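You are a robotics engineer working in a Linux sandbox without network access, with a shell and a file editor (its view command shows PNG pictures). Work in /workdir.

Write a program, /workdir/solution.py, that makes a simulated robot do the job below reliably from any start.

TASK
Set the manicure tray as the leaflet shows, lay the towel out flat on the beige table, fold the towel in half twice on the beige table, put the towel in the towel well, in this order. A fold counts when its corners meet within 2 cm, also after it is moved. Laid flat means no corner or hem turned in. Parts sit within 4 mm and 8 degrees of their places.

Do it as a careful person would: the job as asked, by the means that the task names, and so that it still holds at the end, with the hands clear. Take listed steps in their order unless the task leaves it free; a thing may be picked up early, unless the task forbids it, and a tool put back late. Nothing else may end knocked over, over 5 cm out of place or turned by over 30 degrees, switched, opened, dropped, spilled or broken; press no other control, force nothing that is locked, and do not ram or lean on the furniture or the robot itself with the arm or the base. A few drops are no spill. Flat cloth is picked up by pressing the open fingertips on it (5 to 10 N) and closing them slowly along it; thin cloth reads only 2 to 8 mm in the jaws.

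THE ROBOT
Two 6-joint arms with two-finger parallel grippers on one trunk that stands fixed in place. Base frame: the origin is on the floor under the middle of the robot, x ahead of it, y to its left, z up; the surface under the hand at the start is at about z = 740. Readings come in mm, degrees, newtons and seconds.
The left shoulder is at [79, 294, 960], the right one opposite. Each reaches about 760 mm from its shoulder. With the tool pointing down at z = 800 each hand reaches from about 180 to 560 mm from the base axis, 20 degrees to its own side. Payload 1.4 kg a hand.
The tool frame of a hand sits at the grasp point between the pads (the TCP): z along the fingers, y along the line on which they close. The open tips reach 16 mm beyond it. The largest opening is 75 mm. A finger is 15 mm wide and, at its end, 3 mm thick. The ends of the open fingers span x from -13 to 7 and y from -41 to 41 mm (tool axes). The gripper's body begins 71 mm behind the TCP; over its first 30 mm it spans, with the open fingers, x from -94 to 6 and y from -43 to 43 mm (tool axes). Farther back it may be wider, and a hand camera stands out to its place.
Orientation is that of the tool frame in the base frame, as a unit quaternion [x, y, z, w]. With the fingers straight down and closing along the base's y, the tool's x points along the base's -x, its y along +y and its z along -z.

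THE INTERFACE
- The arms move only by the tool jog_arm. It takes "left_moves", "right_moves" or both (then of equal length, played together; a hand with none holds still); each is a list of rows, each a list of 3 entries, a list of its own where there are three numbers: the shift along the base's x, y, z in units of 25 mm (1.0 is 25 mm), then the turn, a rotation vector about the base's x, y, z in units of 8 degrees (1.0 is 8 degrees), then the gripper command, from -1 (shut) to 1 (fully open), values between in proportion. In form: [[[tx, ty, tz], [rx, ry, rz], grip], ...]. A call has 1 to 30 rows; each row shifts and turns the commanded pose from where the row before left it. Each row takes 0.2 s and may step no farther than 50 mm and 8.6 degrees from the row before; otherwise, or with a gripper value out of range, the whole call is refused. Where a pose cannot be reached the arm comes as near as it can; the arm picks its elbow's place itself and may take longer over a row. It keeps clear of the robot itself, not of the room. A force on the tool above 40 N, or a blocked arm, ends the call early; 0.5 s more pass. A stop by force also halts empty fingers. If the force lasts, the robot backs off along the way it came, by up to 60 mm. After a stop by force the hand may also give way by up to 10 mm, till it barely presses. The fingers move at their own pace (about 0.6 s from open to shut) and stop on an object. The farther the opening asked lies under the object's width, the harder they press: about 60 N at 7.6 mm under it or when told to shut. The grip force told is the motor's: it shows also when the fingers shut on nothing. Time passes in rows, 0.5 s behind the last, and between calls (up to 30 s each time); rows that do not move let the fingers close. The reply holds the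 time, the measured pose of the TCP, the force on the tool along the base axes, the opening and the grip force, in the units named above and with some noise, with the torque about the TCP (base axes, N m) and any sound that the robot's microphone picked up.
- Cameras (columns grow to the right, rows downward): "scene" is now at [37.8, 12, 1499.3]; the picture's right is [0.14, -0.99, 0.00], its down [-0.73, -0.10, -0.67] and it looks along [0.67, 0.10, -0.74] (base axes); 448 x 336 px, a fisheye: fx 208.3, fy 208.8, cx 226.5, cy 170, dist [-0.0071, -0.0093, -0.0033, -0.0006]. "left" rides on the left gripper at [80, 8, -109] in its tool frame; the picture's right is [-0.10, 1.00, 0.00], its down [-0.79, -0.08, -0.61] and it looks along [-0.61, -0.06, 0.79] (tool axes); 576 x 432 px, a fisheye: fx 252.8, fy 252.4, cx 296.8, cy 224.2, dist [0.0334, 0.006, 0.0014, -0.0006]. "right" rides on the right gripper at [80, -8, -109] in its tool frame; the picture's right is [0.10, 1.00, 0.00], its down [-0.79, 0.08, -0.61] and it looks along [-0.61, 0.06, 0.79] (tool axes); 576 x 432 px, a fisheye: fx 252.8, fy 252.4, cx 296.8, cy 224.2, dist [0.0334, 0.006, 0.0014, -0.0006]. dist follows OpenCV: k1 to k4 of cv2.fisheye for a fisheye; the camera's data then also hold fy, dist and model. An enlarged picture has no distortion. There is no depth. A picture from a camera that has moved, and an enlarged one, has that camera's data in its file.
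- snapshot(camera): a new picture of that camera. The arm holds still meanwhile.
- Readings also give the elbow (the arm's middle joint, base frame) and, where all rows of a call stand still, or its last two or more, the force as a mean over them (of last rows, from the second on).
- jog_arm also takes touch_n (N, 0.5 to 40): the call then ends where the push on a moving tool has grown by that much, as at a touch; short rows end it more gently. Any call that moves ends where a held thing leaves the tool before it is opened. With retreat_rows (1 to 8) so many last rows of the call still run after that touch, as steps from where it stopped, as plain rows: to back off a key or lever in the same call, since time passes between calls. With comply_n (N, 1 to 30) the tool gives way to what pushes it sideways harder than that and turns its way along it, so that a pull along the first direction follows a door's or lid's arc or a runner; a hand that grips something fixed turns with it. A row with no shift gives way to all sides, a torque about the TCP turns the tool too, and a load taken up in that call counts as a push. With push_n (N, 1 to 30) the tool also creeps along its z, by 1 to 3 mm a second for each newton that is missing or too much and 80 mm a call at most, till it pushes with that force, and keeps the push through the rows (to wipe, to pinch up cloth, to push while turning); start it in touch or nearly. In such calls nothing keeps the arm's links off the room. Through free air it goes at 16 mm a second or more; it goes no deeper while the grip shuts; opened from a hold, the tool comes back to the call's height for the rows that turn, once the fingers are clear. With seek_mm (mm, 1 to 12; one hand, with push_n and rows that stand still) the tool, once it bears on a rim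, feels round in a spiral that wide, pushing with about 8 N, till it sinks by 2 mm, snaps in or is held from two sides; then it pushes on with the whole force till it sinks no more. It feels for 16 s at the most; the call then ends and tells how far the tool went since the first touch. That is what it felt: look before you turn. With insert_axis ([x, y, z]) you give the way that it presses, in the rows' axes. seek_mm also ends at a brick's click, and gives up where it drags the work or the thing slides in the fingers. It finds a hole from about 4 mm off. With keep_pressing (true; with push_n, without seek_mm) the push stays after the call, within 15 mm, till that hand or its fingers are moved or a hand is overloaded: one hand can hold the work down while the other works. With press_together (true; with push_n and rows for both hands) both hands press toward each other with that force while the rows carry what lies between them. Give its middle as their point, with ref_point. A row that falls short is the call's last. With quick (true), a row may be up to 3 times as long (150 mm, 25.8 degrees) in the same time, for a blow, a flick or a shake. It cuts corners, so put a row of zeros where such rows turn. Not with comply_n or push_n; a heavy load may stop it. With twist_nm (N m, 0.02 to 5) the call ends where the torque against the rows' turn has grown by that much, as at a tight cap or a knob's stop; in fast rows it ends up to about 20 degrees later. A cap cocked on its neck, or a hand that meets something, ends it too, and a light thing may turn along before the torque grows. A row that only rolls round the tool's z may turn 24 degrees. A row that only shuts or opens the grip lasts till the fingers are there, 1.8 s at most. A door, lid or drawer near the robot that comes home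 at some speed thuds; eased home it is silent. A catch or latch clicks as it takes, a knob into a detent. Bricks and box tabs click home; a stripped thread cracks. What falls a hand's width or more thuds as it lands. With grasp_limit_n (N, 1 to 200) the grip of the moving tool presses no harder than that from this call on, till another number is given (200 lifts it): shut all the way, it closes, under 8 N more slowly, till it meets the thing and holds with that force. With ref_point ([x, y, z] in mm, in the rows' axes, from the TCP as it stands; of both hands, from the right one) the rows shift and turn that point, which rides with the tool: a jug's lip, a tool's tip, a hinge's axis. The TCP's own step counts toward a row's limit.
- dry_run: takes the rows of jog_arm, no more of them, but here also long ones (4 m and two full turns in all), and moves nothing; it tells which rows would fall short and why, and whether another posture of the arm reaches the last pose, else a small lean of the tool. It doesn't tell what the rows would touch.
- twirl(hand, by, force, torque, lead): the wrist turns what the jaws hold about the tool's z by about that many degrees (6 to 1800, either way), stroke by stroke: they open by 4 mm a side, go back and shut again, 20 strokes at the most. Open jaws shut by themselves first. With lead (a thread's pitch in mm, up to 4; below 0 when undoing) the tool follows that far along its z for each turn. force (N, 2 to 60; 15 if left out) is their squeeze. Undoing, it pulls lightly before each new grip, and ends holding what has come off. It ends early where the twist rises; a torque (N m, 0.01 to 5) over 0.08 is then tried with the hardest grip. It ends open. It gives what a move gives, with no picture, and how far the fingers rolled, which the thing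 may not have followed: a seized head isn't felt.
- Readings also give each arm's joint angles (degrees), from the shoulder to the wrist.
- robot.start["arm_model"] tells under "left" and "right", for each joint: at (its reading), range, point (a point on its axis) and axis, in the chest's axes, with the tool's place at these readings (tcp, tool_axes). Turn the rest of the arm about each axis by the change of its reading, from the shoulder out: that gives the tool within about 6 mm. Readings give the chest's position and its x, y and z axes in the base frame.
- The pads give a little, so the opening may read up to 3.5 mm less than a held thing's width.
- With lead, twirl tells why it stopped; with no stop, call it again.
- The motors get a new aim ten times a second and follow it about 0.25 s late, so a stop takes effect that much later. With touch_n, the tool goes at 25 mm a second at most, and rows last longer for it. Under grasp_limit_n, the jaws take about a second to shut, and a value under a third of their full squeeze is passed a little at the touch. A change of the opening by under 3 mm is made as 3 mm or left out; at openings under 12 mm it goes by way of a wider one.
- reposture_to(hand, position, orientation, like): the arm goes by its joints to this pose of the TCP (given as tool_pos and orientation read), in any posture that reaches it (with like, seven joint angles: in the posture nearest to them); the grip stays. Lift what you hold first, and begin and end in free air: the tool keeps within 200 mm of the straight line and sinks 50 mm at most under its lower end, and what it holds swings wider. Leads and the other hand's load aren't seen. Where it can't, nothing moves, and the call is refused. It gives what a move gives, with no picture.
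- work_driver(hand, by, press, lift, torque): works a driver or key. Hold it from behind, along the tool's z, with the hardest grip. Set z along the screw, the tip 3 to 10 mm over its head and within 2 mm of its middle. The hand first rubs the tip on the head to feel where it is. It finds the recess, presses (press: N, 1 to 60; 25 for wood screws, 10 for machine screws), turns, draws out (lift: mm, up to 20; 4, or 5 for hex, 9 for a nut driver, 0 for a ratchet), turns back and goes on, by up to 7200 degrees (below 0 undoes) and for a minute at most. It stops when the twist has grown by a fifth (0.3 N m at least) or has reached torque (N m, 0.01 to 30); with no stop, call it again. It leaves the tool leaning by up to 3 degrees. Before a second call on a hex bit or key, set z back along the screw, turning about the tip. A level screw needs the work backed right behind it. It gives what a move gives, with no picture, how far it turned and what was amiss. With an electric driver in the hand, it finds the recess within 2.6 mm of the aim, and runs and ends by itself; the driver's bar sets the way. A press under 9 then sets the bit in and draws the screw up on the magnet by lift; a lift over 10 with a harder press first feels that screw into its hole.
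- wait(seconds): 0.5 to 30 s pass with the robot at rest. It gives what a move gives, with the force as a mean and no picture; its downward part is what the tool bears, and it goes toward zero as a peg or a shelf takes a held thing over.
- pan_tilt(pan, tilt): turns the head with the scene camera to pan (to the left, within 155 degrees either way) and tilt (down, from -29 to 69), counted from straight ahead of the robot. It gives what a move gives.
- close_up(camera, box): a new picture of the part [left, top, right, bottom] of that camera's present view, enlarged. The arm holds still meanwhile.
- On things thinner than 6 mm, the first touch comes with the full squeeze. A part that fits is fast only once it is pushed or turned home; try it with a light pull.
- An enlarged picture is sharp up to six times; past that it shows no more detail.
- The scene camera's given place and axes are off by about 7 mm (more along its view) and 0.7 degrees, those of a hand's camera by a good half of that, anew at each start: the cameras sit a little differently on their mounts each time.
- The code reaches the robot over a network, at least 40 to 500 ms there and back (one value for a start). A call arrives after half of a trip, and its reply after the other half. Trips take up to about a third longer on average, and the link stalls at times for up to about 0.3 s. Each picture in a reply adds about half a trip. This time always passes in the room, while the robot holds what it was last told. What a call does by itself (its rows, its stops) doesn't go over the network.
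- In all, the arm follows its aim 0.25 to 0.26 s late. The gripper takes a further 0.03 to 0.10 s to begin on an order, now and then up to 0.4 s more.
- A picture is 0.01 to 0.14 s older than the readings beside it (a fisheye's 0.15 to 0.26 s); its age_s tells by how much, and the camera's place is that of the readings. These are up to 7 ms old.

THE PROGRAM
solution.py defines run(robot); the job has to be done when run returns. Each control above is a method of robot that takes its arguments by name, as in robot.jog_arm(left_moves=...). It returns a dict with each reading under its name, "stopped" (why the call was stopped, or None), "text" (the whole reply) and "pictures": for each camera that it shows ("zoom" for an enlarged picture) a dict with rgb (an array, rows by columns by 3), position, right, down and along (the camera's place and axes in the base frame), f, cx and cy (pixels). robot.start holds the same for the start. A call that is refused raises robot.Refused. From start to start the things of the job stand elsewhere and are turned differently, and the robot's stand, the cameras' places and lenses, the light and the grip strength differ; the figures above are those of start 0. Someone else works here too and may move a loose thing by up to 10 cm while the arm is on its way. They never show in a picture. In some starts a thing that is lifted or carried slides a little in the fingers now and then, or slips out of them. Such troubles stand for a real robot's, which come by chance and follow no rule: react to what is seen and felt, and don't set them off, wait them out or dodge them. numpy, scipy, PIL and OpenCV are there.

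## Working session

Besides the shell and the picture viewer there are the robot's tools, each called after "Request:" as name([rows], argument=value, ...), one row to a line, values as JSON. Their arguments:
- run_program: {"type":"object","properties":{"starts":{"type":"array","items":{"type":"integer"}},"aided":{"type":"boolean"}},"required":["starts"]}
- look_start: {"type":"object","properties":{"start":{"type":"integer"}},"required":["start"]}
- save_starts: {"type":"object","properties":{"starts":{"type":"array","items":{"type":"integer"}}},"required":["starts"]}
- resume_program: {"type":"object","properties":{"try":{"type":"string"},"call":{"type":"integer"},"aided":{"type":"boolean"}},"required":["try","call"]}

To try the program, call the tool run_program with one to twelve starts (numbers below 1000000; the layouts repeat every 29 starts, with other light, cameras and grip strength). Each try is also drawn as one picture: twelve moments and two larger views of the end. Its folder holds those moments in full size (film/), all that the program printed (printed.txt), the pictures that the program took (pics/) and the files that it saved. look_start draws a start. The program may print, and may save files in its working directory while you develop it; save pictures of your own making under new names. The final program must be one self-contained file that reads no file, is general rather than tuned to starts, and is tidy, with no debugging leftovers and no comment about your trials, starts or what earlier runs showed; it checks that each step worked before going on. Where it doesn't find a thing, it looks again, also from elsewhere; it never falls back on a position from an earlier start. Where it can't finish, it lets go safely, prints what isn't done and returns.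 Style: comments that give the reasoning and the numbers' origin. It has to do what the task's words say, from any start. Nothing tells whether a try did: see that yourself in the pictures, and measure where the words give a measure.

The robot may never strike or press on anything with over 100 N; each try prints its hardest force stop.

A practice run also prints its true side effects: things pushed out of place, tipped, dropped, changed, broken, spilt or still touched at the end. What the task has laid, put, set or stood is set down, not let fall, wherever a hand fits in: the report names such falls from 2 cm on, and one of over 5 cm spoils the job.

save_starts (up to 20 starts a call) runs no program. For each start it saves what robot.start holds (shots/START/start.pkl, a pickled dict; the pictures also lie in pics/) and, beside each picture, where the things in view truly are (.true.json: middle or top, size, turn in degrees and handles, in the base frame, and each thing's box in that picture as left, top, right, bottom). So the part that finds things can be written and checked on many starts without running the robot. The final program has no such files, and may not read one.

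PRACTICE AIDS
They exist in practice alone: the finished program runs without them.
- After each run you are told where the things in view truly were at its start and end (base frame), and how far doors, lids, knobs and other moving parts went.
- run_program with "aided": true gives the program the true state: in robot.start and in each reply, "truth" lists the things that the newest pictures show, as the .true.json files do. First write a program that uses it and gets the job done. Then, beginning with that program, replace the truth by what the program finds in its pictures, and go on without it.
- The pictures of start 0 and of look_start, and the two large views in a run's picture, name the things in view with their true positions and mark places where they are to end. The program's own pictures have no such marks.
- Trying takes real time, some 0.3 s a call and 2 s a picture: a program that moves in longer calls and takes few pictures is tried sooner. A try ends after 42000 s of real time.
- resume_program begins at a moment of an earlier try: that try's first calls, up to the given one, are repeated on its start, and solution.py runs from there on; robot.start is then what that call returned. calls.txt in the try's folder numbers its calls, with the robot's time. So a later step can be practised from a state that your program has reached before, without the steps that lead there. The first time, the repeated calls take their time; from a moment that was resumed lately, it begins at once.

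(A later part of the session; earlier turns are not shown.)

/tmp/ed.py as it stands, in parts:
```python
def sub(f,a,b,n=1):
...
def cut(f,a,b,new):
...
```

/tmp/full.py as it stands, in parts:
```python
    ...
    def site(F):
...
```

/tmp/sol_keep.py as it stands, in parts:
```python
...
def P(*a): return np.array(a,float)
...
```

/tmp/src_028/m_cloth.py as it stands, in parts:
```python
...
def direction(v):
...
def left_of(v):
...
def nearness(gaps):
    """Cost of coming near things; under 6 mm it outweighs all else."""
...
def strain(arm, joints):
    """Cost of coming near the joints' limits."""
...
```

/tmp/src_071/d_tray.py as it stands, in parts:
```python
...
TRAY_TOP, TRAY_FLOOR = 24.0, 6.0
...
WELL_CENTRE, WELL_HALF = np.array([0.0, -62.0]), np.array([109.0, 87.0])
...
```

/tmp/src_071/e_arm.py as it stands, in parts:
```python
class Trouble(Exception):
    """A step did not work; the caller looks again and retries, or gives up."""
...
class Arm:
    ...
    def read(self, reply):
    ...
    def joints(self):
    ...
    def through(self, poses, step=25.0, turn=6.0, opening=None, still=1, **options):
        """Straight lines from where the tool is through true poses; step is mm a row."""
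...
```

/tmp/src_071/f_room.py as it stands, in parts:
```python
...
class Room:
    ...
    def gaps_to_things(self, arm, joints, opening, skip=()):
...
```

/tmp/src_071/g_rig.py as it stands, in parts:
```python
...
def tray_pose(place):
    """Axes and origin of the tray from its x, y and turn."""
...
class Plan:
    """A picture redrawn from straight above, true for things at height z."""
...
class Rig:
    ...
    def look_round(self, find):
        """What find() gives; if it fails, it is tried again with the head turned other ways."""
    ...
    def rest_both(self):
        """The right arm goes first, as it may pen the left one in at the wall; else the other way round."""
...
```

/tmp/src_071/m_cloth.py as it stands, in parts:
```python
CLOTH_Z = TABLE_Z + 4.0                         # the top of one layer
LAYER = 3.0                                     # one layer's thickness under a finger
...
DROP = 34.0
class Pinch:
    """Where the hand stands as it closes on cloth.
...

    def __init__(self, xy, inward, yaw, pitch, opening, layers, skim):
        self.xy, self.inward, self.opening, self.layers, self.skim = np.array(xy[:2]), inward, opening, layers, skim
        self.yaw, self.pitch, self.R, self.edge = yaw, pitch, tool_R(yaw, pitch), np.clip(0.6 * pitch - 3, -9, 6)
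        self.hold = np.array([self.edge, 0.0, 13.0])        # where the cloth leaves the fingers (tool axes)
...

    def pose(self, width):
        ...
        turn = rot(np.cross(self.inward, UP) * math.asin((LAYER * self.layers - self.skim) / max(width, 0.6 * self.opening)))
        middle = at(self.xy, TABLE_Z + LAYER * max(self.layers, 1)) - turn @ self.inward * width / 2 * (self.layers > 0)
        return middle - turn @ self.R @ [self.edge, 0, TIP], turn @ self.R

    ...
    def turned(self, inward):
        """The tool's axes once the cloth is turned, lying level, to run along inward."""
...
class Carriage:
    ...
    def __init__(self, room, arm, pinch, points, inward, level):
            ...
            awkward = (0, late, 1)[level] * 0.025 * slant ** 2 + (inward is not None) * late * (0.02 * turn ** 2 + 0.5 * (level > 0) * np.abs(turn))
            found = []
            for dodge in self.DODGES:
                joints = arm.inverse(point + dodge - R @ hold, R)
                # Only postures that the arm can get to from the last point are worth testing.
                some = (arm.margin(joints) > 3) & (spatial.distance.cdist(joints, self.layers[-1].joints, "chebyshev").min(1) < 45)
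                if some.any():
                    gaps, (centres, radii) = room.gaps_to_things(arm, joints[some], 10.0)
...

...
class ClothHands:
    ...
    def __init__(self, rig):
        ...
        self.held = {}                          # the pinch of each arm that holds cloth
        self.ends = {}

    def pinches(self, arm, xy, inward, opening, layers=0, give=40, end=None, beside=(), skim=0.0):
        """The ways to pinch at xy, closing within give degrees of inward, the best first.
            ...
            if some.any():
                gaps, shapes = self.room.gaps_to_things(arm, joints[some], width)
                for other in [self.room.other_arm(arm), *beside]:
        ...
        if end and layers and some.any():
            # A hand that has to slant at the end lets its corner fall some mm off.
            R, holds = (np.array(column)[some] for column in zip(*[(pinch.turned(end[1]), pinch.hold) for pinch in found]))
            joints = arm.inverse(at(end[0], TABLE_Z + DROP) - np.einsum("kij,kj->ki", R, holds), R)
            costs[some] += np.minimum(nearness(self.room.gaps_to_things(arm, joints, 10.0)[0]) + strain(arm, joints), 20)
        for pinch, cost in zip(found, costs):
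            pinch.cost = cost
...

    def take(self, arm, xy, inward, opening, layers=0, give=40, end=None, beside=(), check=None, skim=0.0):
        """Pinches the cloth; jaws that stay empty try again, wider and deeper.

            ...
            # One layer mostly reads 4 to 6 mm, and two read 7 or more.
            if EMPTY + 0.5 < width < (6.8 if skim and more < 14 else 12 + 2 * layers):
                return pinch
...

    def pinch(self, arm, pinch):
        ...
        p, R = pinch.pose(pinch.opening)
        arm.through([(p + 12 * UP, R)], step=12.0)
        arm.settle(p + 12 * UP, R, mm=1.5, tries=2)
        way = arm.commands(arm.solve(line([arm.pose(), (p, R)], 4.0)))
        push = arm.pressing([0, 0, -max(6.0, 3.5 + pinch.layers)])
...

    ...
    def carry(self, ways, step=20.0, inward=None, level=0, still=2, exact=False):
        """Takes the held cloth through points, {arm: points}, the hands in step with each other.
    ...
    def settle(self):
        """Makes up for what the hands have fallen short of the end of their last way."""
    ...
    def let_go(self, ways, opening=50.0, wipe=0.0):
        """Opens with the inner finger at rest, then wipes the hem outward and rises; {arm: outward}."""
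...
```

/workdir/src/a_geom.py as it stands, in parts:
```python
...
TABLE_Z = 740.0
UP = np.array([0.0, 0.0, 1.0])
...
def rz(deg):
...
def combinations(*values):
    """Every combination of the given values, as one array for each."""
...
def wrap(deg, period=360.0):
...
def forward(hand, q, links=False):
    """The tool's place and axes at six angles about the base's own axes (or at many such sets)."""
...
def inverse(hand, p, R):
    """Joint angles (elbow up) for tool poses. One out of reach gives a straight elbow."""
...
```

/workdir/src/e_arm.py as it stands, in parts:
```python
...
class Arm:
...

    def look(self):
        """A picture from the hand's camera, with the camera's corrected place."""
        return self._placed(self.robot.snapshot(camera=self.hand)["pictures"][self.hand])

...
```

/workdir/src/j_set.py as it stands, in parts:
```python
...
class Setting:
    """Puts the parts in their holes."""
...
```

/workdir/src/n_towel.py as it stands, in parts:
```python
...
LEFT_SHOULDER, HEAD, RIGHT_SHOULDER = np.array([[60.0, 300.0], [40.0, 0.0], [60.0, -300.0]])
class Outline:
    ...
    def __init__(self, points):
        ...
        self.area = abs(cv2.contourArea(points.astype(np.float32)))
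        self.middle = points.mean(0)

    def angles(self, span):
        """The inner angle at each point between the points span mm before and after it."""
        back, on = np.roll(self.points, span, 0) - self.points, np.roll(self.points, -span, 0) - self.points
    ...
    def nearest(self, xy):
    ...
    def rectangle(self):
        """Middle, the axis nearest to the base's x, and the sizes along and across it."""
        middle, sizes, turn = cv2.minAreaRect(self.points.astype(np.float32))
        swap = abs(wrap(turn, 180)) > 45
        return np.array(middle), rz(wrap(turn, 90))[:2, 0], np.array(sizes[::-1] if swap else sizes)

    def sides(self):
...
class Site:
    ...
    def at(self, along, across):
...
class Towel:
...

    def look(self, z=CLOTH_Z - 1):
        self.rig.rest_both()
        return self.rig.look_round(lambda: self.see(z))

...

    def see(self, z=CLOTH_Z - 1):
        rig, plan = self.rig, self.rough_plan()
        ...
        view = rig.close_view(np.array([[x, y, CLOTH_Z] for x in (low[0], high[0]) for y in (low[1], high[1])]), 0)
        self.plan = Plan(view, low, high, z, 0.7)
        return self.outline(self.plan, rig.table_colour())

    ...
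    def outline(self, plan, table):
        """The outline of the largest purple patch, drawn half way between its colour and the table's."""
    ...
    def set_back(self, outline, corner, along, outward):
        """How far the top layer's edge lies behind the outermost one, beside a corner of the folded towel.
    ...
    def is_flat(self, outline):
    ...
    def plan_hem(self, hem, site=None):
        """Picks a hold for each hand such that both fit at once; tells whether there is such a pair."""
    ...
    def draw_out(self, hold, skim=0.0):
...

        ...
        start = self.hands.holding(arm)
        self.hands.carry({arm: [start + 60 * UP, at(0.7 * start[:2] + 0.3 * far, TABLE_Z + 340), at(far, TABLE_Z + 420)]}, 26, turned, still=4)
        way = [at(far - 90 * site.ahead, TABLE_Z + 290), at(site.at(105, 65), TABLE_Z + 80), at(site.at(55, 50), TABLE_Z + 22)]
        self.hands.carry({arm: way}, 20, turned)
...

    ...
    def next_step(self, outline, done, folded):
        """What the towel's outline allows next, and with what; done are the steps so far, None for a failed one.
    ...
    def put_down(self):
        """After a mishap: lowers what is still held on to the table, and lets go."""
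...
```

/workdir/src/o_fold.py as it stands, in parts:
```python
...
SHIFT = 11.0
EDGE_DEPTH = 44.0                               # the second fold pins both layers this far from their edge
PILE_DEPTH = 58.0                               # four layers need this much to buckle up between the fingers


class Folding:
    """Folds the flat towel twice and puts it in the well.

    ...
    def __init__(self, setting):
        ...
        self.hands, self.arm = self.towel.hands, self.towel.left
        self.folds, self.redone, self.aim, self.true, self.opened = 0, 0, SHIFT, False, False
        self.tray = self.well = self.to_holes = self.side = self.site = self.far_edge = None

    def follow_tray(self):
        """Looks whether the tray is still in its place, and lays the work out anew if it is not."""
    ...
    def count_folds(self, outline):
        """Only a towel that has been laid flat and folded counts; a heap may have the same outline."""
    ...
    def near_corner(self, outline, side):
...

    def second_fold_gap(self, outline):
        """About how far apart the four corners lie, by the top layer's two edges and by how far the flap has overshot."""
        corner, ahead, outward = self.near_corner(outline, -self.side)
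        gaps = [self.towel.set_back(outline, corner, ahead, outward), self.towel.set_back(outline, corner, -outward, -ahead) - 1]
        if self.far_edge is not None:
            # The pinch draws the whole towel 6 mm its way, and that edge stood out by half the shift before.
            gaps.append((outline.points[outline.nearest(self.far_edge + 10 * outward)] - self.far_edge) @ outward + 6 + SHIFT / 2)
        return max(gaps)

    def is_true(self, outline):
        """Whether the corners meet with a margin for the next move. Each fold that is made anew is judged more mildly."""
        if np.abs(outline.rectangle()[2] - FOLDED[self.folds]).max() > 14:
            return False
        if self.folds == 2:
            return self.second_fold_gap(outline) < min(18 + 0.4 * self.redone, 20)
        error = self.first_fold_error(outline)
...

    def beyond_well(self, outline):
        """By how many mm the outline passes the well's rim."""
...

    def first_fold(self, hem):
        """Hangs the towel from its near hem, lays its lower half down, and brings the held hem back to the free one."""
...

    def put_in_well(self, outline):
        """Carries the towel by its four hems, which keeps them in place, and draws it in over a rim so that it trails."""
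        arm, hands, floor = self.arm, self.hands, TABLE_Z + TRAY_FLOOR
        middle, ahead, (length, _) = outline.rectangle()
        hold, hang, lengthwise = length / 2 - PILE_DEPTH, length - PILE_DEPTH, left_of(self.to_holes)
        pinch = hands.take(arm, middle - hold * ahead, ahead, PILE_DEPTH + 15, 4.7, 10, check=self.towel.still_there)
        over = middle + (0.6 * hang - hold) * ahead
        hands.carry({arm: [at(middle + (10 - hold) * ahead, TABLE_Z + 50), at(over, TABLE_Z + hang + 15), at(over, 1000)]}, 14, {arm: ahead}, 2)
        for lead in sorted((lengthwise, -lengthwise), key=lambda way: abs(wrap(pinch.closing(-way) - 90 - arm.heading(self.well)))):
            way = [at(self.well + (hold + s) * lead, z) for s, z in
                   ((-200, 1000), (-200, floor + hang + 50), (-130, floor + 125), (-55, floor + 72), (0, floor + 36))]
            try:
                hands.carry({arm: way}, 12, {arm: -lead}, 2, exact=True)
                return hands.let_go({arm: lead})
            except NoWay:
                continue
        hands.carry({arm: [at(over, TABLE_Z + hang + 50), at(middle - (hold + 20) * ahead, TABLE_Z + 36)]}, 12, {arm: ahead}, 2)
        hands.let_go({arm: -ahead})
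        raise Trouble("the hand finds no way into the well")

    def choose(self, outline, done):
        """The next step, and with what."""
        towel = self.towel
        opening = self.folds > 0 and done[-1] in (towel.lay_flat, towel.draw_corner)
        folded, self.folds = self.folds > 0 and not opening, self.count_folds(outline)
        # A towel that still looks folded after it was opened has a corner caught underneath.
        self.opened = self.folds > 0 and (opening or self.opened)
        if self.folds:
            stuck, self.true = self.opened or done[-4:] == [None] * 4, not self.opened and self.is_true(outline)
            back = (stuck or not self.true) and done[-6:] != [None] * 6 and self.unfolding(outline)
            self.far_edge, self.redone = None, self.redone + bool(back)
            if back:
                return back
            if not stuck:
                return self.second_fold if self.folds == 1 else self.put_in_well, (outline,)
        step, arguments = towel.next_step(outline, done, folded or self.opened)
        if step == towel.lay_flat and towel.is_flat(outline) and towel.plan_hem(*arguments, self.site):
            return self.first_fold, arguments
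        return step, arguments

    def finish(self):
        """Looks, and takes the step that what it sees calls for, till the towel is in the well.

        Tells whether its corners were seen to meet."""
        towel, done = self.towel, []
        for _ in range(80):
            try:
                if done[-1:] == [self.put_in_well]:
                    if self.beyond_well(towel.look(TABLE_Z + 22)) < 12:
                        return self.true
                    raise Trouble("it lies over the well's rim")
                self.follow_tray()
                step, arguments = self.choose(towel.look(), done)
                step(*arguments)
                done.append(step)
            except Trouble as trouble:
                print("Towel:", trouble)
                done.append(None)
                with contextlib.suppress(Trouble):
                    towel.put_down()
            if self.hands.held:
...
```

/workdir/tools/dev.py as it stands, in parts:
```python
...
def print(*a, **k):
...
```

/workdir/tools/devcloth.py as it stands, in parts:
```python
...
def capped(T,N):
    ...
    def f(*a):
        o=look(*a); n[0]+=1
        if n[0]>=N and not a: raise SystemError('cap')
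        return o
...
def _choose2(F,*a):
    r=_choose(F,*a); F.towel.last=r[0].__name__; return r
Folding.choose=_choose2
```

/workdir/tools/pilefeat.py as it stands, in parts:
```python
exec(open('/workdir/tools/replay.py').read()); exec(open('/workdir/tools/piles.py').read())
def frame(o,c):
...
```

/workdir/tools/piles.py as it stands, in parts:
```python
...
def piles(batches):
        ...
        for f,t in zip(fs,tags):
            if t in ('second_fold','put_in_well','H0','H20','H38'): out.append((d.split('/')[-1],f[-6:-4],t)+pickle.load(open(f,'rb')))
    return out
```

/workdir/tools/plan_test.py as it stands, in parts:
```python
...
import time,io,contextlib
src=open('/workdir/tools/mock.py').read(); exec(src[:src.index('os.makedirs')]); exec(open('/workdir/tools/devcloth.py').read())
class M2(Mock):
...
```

```bash
cd /workdir && python - <<'E'
exec(open('/tmp/ed.py').read())
f='src/m_cloth.py'
sub(f,'''    def __init__(self, xy, inward, yaw, pitch, opening, layers, skim):
        self.xy, self.inward, self.opening, self.layers, self.skim = np.array(xy[:2]), inward, opening, layers, skim
''','''    def __init__(self, xy, floor, inward, yaw, pitch, opening, layers, skim):
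        self.xy, self.floor, self.inward, self.opening, self.layers, self.skim = np.array(xy[:2]), floor, inward, opening, layers, skim
''')
sub(f,"at(self.xy, TABLE_Z + LAYER * max(self.layers, 1))","at(self.xy, self.floor + LAYER * max(self.layers, 1))")
sub(f,'''        self.ends = {}

''','''        self.ends = {}                          # the pose in which each arm's last way was to end
        self.on_tray = False                    # whether the cloth lies on the tray, so that the tips must go there

''')
sub(f,'''        found = []
        for off, sense, pitch in zip(*combinations(range(-give, give + 1, 10), (-90, 90), (-30, -20, -10, 0, 10, 20, 30, 38, 44, 49))):
            way = rz(off) @ at(inward, 0)
            pinch = Pinch(xy, way, direction(way) + sense, pitch, opening, layers, skim)
            pinch.askew, pinch.cost = off, 16 * (off / max(give, 1)) ** 2 + 0.012 * pitch ** 2 * (1.5 if pitch < 0 else 1)
''','''        # At the steepest pitches the hand's rail or camera would meet the well's rim.
        found, pitches = [], (-20, -10, 0, 10, 20, 30, 38) + (-30, 44, 49) * (not self.on_tray)
        for off, sense, pitch in zip(*combinations(range(-give, give + 1, 10), (-90, 90), pitches)):
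            way, floors = rz(off) @ at(inward, 0), np.full(2, TABLE_Z)
            if self.on_tray:
                floors = self.room.floor(at(xy, 0) + np.outer([0, -1] if layers else [0.5, -0.5], way * opening), 10.0) - [0, skim]
            pinch = Pinch(xy, floors.max(), way, direction(way) + sense, pitch, opening, layers, skim)
            pinch.askew, pinch.cost = off, 16 * (off / max(give, 1)) ** 2 + 0.012 * pitch ** 2 * (1.5 if pitch < 0 else 1) + 3 * (pinch.floor - TABLE_Z)
''')
sub(f,"gaps, shapes = self.room.gaps_to_things(arm, joints[some], width)",'gaps, shapes = self.room.gaps_to_things(arm, joints[some], width, ("tray",) * self.on_tray)')
sub(f,'''arm.inverse(at(end[0], TABLE_Z + DROP) - np.einsum''','''arm.inverse(np.append(end[0], TABLE_Z + DROP)[:3] - np.einsum''')
sub(f,"else 12 + 2 * layers):","else 12 + 2 * layers + 12 * self.on_tray):")
sub(f,'''        arm.through([(p + 12 * UP, R)], step=12.0)
        arm.settle(p + 12 * UP, R, mm=1.5, tries=2)
''','''        # The hand comes to rest in free air; loose layers stand twice as high as pressed ones.
        above = p + max(12, 8 + LAYER * pinch.layers) * UP
        arm.through([(above, R)], step=12.0)
        arm.settle(above, R, mm=1.5, tries=2)
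''')
f='src/n_towel.py'
sub(f,'''        self.middle = points.mean(0)

''','''        self.middle = points.mean(0)
        self.heading = 0.0                      # about which way the towel is known to point

''')
sub(f,'''        """Middle, the axis nearest to the base's x, and the sizes along and across it."""
        middle, sizes, turn = cv2.minAreaRect(self.points.astype(np.float32))
        swap = abs(wrap(turn, 180)) > 45
        return np.array(middle), rz(wrap(turn, 90))[:2, 0], np.array(sizes[::-1] if swap else sizes)
''','''        """Middle, the axis nearest to the heading, and the sizes along and across it."""
        middle, sizes, turn = cv2.minAreaRect(self.points.astype(np.float32))
        swap = abs(wrap(turn - self.heading, 180)) > 45
        return np.array(middle), rz(self.heading + wrap(turn - self.heading, 90))[:2, 0], np.array(sizes[::-1] if swap else sizes)
''')
f='src/o_fold.py'
cut(f,'    def put_in_well(self, outline):','    def choose(self','''    def put_in_well(self, outline):
        """Carries the towel by its four hems, which keeps them in place, and lets its far end come down first and trail."""
        arm, hands, floor = self.arm, self.hands, TABLE_Z + TRAY_FLOOR
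        middle, ahead, (length, _) = outline.rectangle()
        lever, hang, landings = length / 2 - PILE_DEPTH, length - PILE_DEPTH, []
        hold = middle - lever * ahead, ahead, PILE_DEPTH + 15, 4.7, 10
        for lead in (left_of(self.to_holes), -left_of(self.to_holes)):
            way = [at(self.well + (lever - back * hang) * lead, floor + up * hang + 36) for back, up in LANDING]
            # A hand that has to slant where it reaches farthest brings the towel down askew.
            end = max(way[1:], key=lambda point: np.linalg.norm(point[:2] - LEFT_SHOULDER)), -lead
            landings.append((min((pinch.cost for pinch in hands.pinches(arm, *hold, end)), default=np.inf), way, end))
        landings.sort(key=lambda landing: landing[0])
        hands.take(arm, *hold, landings[0][2], check=self.towel.still_there)
        over = hold[0] + 0.6 * hang * ahead
        hands.carry({arm: [at(hold[0] + 10 * ahead, TABLE_Z + 50), at(over, TABLE_Z + hang + 15), at(over, TABLE_Z + hang + 90)]}, 14, {arm: ahead}, 2)
        for _, way, (_, inward) in landings:
            with contextlib.suppress(NoWay):
                hands.carry({arm: way}, 12, {arm: inward}, 2, exact=True)
                self.heading = direction(inward)
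                return hands.let_go({arm: -inward})
        hands.carry({arm: [at(over, TABLE_Z + hang + 50), at(hold[0] - 20 * ahead, TABLE_Z + 36)]}, 12, {arm: ahead}, 2)
        hands.let_go({arm: -ahead})
        raise Trouble("the hand finds no way into the well")

''')
sub(f,'''buckle up between the fingers

''','''buckle up between the fingers
# The way down into the well, back from its end and up, in lengths of what hangs from the hand.
LANDING = (1.11, 1.45), (1.11, 1.04), (0.87, 0.8), (0.47, 0.4), (0, 0)

''')
sub(f,"self.folds, self.redone, self.aim, self.true, self.opened = 0, 0, SHIFT, False, False","self.folds, self.redone, self.aim, self.heading, self.true, self.opened = 0, 0, SHIFT, 0.0, False, False")
E
python tools/build.py exp26.py >/dev/null; cat > tools/wellplan.py <<'E'
exec(open('/workdir/tools/replay.py').read()); exec(open('/workdir/tools/piles.py').read())
done=set()
for d,k,t,*_ in piles(sys.argv[1:]):
    b,n=d.split('_start'); n=int(n)
    if t!='second_fold' or n%29 in done: continue
    done.add(n%29); m,rig,o,c=at_look(b,n,int(k)-1); S=Setting(rig); F=Folding(S); R,p=tray_pose(rig.tray); F.well,F.to_holes=(p+R@at(WELL_CENTRE,0))[:2],R[:2,1]; F.towel.still_there=lambda:0
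    H=F.hands; pc=H.plan_carry; out=[]
    def plan(ways,sp,st,inw,lv):
        J=pc(ways,sp,st,inw,lv); a=F.arm; P=H.held[a]; p,R=a.forward(np.array(J[a])); W=P.turned(inw[a]); h=p+R@P.hold
        sl=np.degrees(np.arccos(np.clip(R[:,2]@W[2],-1,1))); tu=wrap(direction(R[...,1])-direction(W[:,1])); ks=[np.linalg.norm(h-w,axis=1).argmin() for w in ways[a]]
        out.append('pitch %d cost %.0f in %.0f slant max %.0f %s turn %s miss %s'%(P.pitch,P.cost,direction(inw[a]),sl.max(),sl[ks].astype(int),tu[ks].astype(int),np.linalg.norm(h[ks]-ways[a],axis=1).astype(int))); return J
    H.plan_carry=plan
    try: F.put_in_well(o)
    except Trouble as e: out.append(str(e))
    print(n%29,F.well.round(),o.middle.round(),*out[1:],flush=True)
E
python tools/wellplan.py 068 069 070 076 | sed 's/  */ /g'
```

```text
0 [362. 9.] [403. 391.] pitch 0 cost 4 in 90 slant max 1 [0 0 0 0 0] turn [-31 -14 0 0 0] miss [0 1 5 3 0]
10 [ 354. -124.] [405. 282.] pitch 0 cost 20 in -73 slant max 25 [25 25 24 13 0] turn [34 34 13 -1 0] miss [26 3 4 4 0]
14 [327. 1.] [405. 382.] pitch 20 cost 5 in -93 slant max 9 [9 0 0 0 0] turn [0 0 0 0 0] miss [3 2 5 3 0]
2 [ 389. -144.] [406. 334.] pitch 30 cost 15 in 177 slant max 6 [0 0 0 0 0] turn [0 0 0 0 0] miss [1 5 0 0 0]
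23 [ 501. -112.] [404. 90.] pitch 10 cost 21 in 93 slant max 32 [17 14 15 22 32] turn [-72 -38 -22 -6 2] miss [3 0 4 0 0]
26 [363. -10.] [400. 236.] pitch 0 cost 4 in 101 slant max 1 [0 0 0 0 0] turn [-45 -29 -12 0 0] miss [3 1 2 1 0]
3 [428. -62.] [413. 333.] pitch 0 cost 20 in 93 slant max 13 [11 9 9 9 11] turn [-21 0 0 0 3] miss [4 4 2 0 0]
5 [436. -35.] [488. 141.] pitch 30 cost 19 in 156 slant max 12 [3 5 4 0 4] turn [45 26 11 0 0] miss [2 1 2 1 0]
8 [370. -99.] [407. 293.] pitch 0 cost 20 in 95 slant max 12 [11 0 0 10 12] turn [-32 -12 0 0 0] miss [4 1 4 2 0]
9 [409. 10.] [385. 359.] pitch 20 cost 9 in -174 slant max 9 [8 0 0 0 0] turn [15 0 0 0 0] miss [2 2 1 1 0]
4 [423. -60.] [413. 432.] pitch 20 cost 14 in -170 slant max 9 [0 0 0 0 0] turn [0 0 0 0 0] miss [2 0 5 2 0]
7 [386. 61.] [397. 416.] pitch 20 cost 9 in -153 slant max 11 [4 0 0 0 0] turn [12 1 0 0 0] miss [2 5 0 0 0]
13 [447. -79.] [394. 277.] pitch 0 cost 20 in -0 slant max 25 [25 24 24 23 10] turn [-55 -36 -16 3 0] miss [31 31 5 3 0]
15 [396. -36.] [400. 355.] pitch 10 cost 6 in 82 slant max 9 [3 0 0 0 0] turn [-8 0 0 0 0] miss [2 3 3 3 0]
21 [417. 97.] [451. 283.] pitch 0 cost 4 in 175 slant max 13 [0 0 0 0 0] turn [75 39 22 0 0] miss [0 0 3 2 0]
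1 [317. -48.] [401. 336.] pitch 0 cost 4 in 88 slant max 2 [0 0 0 0 0] turn [-23 -6 0 0 0] miss [0 2 4 3 0]
11 [435. 71.] [411. 270.] pitch 0 cost 4 in 170 slant max 1 [0 0 0 0 0] turn [63 27 9 0 0] miss [0 1 4 3 0]
16 [356. -22.] [409. 384.] pitch 0 cost 4 in 104 slant max 1 [0 0 0 0 0] turn [-17 -1 0 0 0] miss [1 5 0 0 0]
28 [309. -85.] [415. 367.] pitch -10 cost 7 in 107 slant max 10 [3 0 0 0 0] turn [2 0 0 0 0] miss [0 4 0 0 0]
6 [486. 6.] [419. 383.] pitch 0 cost 20 in 99 slant max 16 [11 9 10 10 15] turn [-16 0 0 0 -2] miss [3 5 1 0 0]
25 [ 509. -104.] [419. 367.] pitch -10 cost 22 in -1 slant max 47 [47 38 39 35 31] turn [-61 -57 -34 -5 -2] miss [ 2 27 3 14 0]
27 [481. 129.] [369. 446.] pitch 10 cost 7 in 168 slant max 11 [6 6 3 0 0] turn [37 20 5 0 0] miss [4 4 0 5 0]
```

```bash
cd /workdir && python - <<'E'
exec(open('/tmp/ed.py').read())
f='src/m_cloth.py'
cut(f,'''            joints = arm.inverse(np.append(end[0]''','''        for pinch, cost in zip(found, costs):''','''            p = np.append(end[0], TABLE_Z + DROP)[:3] - np.einsum("kij,kj->ki", R, holds)
            joints = arm.inverse(p, R)
            costs[some] += np.minimum(nearness(self.room.gaps_to_things(arm, joints, 10.0)[0]) + strain(arm, joints), 20)
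            costs[some] += 0.1 * layers * np.linalg.norm(arm.forward(joints)[0] - p, axis=1)
''')
sub(f,"# A hand that has to slant at the end lets its corner fall some mm off.","# A hand that has to slant to reach the end lets its corner fall some mm off, and a pile askew.")
f='src/o_fold.py'
sub(f,'''            # A hand that has to slant where it reaches farthest brings the towel down askew.
''','')
sub(f,'''                hands.carry({arm: way}, 12, {arm: inward}, 2, exact=True)
''','''                hands.carry({arm: way[:1]}, 14, {arm: inward}, 2)
                hands.carry({arm: way[1:]}, 12, {arm: inward}, 2, exact=True)
''')
E
python tools/build.py exp26.py >/dev/null; sed -i 's/\*out\[1:\]/out[1].split("[")[0],*out[2:]/' tools/wellplan.py; python tools/wellplan.py 068 069 070 076 | sed 's/  */ /g; s/pitch [-0-9]* cost [0-9]* in [-0-9]* slant//2'
```

```text
0 [362. 9.] [403. 391.] pitch 0 cost 4 in 90 slant max 1  max 1 [0 0 0 0] turn [0 0 0 0] miss [4 2 0 0]
10 [ 354. -124.] [405. 282.] pitch 20 cost 27 in 107 slant max 9  max 8 [0 0 0 8] turn [0 0 0 0] miss [3 3 4 0]
14 [327. 1.] [405. 382.] pitch 20 cost 5 in -93 slant max 10  max 10 [0 0 0 0] turn [0 0 0 0] miss [4 4 4 0]
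2 [ 389. -144.] [406. 334.] pitch 30 cost 15 in 177 slant max 6  max 1 [0 0 0 0] turn [0 0 0 0] miss [4 0 0 0]
23 [ 501. -112.] [404. 90.] pitch 44 cost 46 in 93 slant max 5  max 15 [ 0 0 0 14] turn [ -1 0 0 -12] miss [3 0 0 0]
26 [363. -10.] [400. 236.] pitch 0 cost 4 in 101 slant max 1  max 1 [0 0 0 0] turn [0 0 0 0] miss [3 1 0 0]
3 [428. -62.] [413. 333.] pitch 20 cost 20 in 93 slant max 22  max 1 [0 0 0 0] turn [0 0 0 0] miss [5 0 0 0]
5 [436. -35.] [488. 141.] pitch 30 cost 19 in 156 slant max 12  max 5 [0 0 0 4] turn [0 0 0 0] miss [2 5 3 0]
8 [370. -99.] [407. 293.] pitch 20 cost 24 in 95 slant max 11  max 10 [ 0 0 0 10] turn [0 0 0 0] miss [3 5 3 0]
9 [409. 10.] [385. 359.] pitch 20 cost 9 in -174 slant max 9  max 1 [0 0 0 0] turn [0 0 0 0] miss [2 5 3 0]
4 [423. -60.] [413. 432.] pitch 20 cost 14 in -170 slant max 9  max 1 [0 0 0 0] turn [0 0 0 0] miss [4 0 0 0]
7 [386. 61.] [397. 416.] pitch 20 cost 9 in -153 slant max 11  max 1 [0 0 0 0] turn [0 0 0 0] miss [4 2 0 0]
13 [447. -79.] [394. 277.] pitch 30 cost 20 in 180 slant max 6  max 1 [0 0 0 0] turn [0 0 0 0] miss [4 0 0 0]
15 [396. -36.] [400. 355.] pitch 10 cost 6 in 82 slant max 9  max 1 [0 0 0 0] turn [0 0 0 0] miss [3 4 3 0]
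21 [417. 97.] [451. 283.] pitch 0 cost 4 in 175 slant max 13  max 1 [0 0 0 0] turn [0 0 0 0] miss [1 2 1 0]
1 [317. -48.] [401. 336.] pitch 0 cost 4 in 88 slant max 2  max 1 [0 0 0 0] turn [0 0 0 0] miss [4 2 0 0]
11 [435. 71.] [411. 270.] pitch 0 cost 4 in 170 slant max 1  max 1 [0 0 0 0] turn [0 0 0 0] miss [0 4 2 0]
16 [356. -22.] [409. 384.] pitch 0 cost 4 in 104 slant max 1  max 1 [0 0 0 0] turn [0 0 0 0] miss [3 2 1 0]
28 [309. -85.] [415. 367.] pitch -10 cost 7 in 107 slant max 10  max 9 [0 0 0 0] turn [0 0 0 0] miss [1 4 2 0]
6 [486. 6.] [419. 383.] pitch 10 cost 30 in 99 slant max 9  max 10 [ 0 0 7 10] turn [ 0 0 -3 0] miss [5 0 0 0]
25 [ 509. -104.] [419. 367.] pitch 44 cost 50 in 179 slant max 10  max 13 [0 0 0 8] turn [0 0 0 8] miss [3 1 0 0]
27 [481. 129.] [369. 446.] pitch 10 cost 7 in 168 slant max 11  max 1 [0 0 0 0] turn [0 0 0 0] miss [5 2 4 0]
```

```bash
cd /workdir && python - <<'E'
exec(open('/tmp/ed.py').read())
f='src/o_fold.py'
cut(f,'    def second_fold_gap(self, outline):','    def is_true(','''    def second_fold_gap(self, outline):
        """About how far apart the four corners lie, by the top layer's two edges and by how far the flap has overshot."""
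        corner, ahead, outward = self.near_corner(outline, -self.side)
        edges = self.towel.set_back(outline, corner, ahead, outward), self.towel.set_back(outline, corner, -outward, -ahead) - 1
        # Layers that lie askew also show in the outline: it fills 93 in 100 of its rectangle if true, and 90 at a gap of 20 mm.
        gaps = [np.linalg.norm(np.maximum(edges, 0)) - 0.5, 200 * (1 - outline.area / outline.rectangle()[2].prod())]
        if self.far_edge is not None:
            # The pinch draws the whole towel 6 mm its way, and that edge stood out by half the shift before.
            gaps.append((outline.points[outline.nearest(self.far_edge + 10 * outward)] - self.far_edge) @ outward + 6 + SHIFT / 2)
        return max(gaps)

''')
sub(f,"< min(18 + 0.4 * self.redone, 20)","< min(18 + self.hands.on_tray + 0.4 * self.redone, 20)")
cut(f,'    def beyond_well(self, outline):','    def first_fold(self','''    def in_well(self, outline):
        """Whether the outline passes the well's rim by under 12 mm. At the rim's height it is a fortieth nearer to the head."""
        points = outline.points - (outline.points - HEAD) / 40 - self.well
        return (np.abs(points @ np.c_[left_of(self.to_holes), self.to_holes]) < WELL_HALF + 12).all()

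''')
cut(f,'    def choose(self',None,'''    def choose(self, outline, done):
        """The next step, and with what; None once the towel is to stay in the well."""
        towel = self.towel
        on_tray = self.hands.on_tray = bool(self.rig.room.floor(outline.middle, 0.0) > TABLE_Z)
        outline.heading = self.heading * on_tray
        opening = self.folds > 0 and done[-1] in (towel.lay_flat, towel.draw_corner)
        folded, self.folds = self.folds > 0 and not opening, self.count_folds(outline)
        # A towel that still looks folded after it was opened has a corner caught underneath.
        self.opened = self.folds > 0 and (opening or self.opened)
        if self.folds:
            stuck = self.opened or done[-4:] == [None] * 4 or (on_tray and not self.in_well(outline))
            self.true = not self.opened and self.is_true(outline)
            back = (stuck or not self.true) and done[-6:] != [None] * 6 and self.unfolding(outline)
            # Folding anew takes up to 25 steps.
            if self.in_well(outline) and (not back or len(done) > MOST_STEPS - 25):
                return None
            self.far_edge, self.redone = None, self.redone + bool(back)
            if back:
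                return back
            if not stuck:
                return self.second_fold if self.folds == 1 else self.put_in_well, (outline,)
        step, arguments = towel.next_step(outline, done, folded or self.opened or on_tray)
        if step == towel.lay_flat and towel.is_flat(outline) and towel.plan_hem(*arguments, self.site):
            return self.first_fold, arguments
        return step, arguments

    def finish(self):
        """Looks, and takes the step that what it sees calls for, till the towel is in the well.

        Tells whether its corners are seen to meet there."""
        towel, done = self.towel, []
        while len(done) < MOST_STEPS and done[-14:] != [None] * 14:
            try:
                self.follow_tray()
                choice = self.choose(towel.look(), done)
                if not choice:
                    return self.true
                step, arguments = choice
                step(*arguments)
                done.append(step)
            except Trouble as trouble:
                print("Towel:", trouble)
                done.append(None)
                with contextlib.suppress(Trouble):
                    towel.put_down()
            if self.hands.held:
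                raise Trouble("the towel cannot be laid down again")
        raise Trouble("the towel would not lie flat and fold")
''')
sub(f,"(0.47, 0.4), (0, 0)\n","(0.47, 0.4), (0, 0)\nMOST_STEPS = 80                                 # five steps do it if all goes well\n")
f='src/n_towel.py'
sub(f,'''        self.hands.carry({arm: [start + 60 * UP, at(0.7 * start[:2] + 0.3 * far, TABLE_Z + 340), at(far, TABLE_Z + 420)]}, 26, turned, still=4)
''','''        # From the tray it goes sideways first, so that it does not sweep over the parts.
        way = [at(site.at(100, 150), TABLE_Z + 420)] * self.hands.on_tray + [at(far, TABLE_Z + 420)]
        self.hands.carry({arm: [start + 60 * UP, at(0.7 * start + 0.3 * way[0], TABLE_Z + 340)] + way}, 26, turned, still=4)
''')
sub(f,'''    def look(self, z=CLOTH_Z - 1):
        self.rig.rest_both()
        return self.rig.look_round(lambda: self.see(z))''','''    def look(self):
        self.rig.rest_both()
        return self.rig.look_round(self.see)''')
sub(f,"def see(self, z=CLOTH_Z - 1):","def see(self):")
sub(f,"Plan(view, low, high, z, 0.7)","Plan(view, low, high, CLOTH_Z - 1, 0.7)")
f='tools/devcloth.py'
sub(f,"r=_choose(F,*a); F.towel.last=r[0].__name__; return r","r=_choose(F,*a); F.towel.last=r and r[0].__name__; return r")
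sub(f,"if n[0]>=N and not a: raise","if n[0]>=N and T.last!='put_in_well': raise")
E
grep -n "def at" -A3 src/a_geom.py; grep -n "WELL_" src/d_tray.py | head -3; python - <<'E'
import glob,json
import numpy as np
# does an initial heap's middle ever lie on the tray?
for s in range(29):
    t=json.load(open(glob.glob(f'/workdir/shots/{s}/**/000_scene.true.json',recursive=True)[0])); t={x['name']:x for x in (t if isinstance(t,list) else t['things'])}
    if 'towel' not in t or 'manicure tray' not in t: print(s,'?',end='; '); continue
    a=np.radians(t['manicure tray']['yaw']); d=np.array(t['towel']['centre'][:2])-t['manicure tray']['centre'][:2]
    print(s,int((np.abs([d@[np.cos(a),np.sin(a)],d@[-np.sin(a),np.cos(a)]])-[115,155]).max()),end='; ')
E
```

```text
29:def at(xy, z):
30-    return np.array([xy[0], xy[1], z], float)
31-
32-
9:WELL_CENTRE, WELL_HALF = np.array([0.0, -62.0]), np.array([109.0, 87.0])
37:    shapes.append(outline(*WELL_CENTRE, *WELL_HALF, gap=8.0))
0 97; 1 130; 2 70; 3 78; 4 54; 5 64; 6 68; 7 48; 8 71; 9 74; 10 150; 11 64; 12 70; 13 144; 14 90; 15 109; 16 197; 17 86; 18 92; 19 216; 20 230; 21 85; 22 195; 23 138; 24 146; 25 103; 26 75; 27 51; 28 105; 
```

```bash
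cd /workdir && cat fin.sh && cat b.sh && cat bf.sh && wc -l src/*.py && ./fin.sh && python -c "import ast;ast.parse(open('solution.py').read())" && wc solution.py
```

```text
#!/bin/bash
cd /workdir; cat src/[a-z]_*.py > solution.py; python -m pyflakes solution.py 2>/dev/null; python - <<'P'
import symtable,builtins,re
s=open('/workdir/solution.py').read(); compile(s,'s','exec')
top=symtable.symtable(s,'s','exec'); names={x.get_name() for x in top.get_symbols() if x.is_assigned() or x.is_imported() or x.is_namespace()}|set(dir(builtins))
def walk(t):
    for x in t.get_symbols():
        if x.is_global() and x.is_referenced() and x.get_name() not in names: print('UNDEFINED',x.get_name(),'in',t.get_name())
    for c in t.get_children(): walk(c)
walk(top)
for n in set(re.findall(r'def (\w+)',s))|set(re.findall(r'^([A-Z_]+)\b',s,re.M)):
    if len(re.findall(r'\b%s\b'%n,s))<2 and not n.startswith('__') and n!='run': print('UNUSED',n)
print(len(s.split('\n')),'lines, longest',max(map(len,s.split('\n'))), 'truth' in s, 'open(' in s)
P
#!/bin/bash
cd /workdir; python - > /tmp/cals.py <<'E'
import glob,pickle,numpy as np
L=lambda x: x.tolist() if isinstance(x,np.ndarray) else [L(y) for y in x] if isinstance(x,(list,tuple)) else x
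d={f.split('start')[1].split('/')[0]:L(pickle.load(open(f,'rb'))) for f in sorted(glob.glob('runs/*/cal.pkl'))}
print('CALS=%r'%list(d.values()))
E
cat /tmp/cals.py tools/devcloth.py $1 > /tmp/e.py; python tools/build.py /tmp/e.py $2
#!/bin/bash
# full job with logging
cd /workdir; (sed 's/^def run(/def main(/' src/z_main.py; cat ${1:-exp30.py}) > /tmp/full.py; ./b.sh /tmp/full.py $2
   131 src/a_geom.py
    42 src/b_cam.py
    61 src/c_edges.py
   127 src/d_tray.py
   287 src/e_arm.py
   214 src/f_room.py
   269 src/g_rig.py
   218 src/h_part.py
   197 src/i_find.py
   545 src/j_set.py
   293 src/m_cloth.py
   491 src/n_towel.py
   227 src/o_fold.py
    26 src/z_main.py
  3128 total
UNUSED own_rays
3129 lines, longest 157 False False
  3128  23230 176983 solution.py
```

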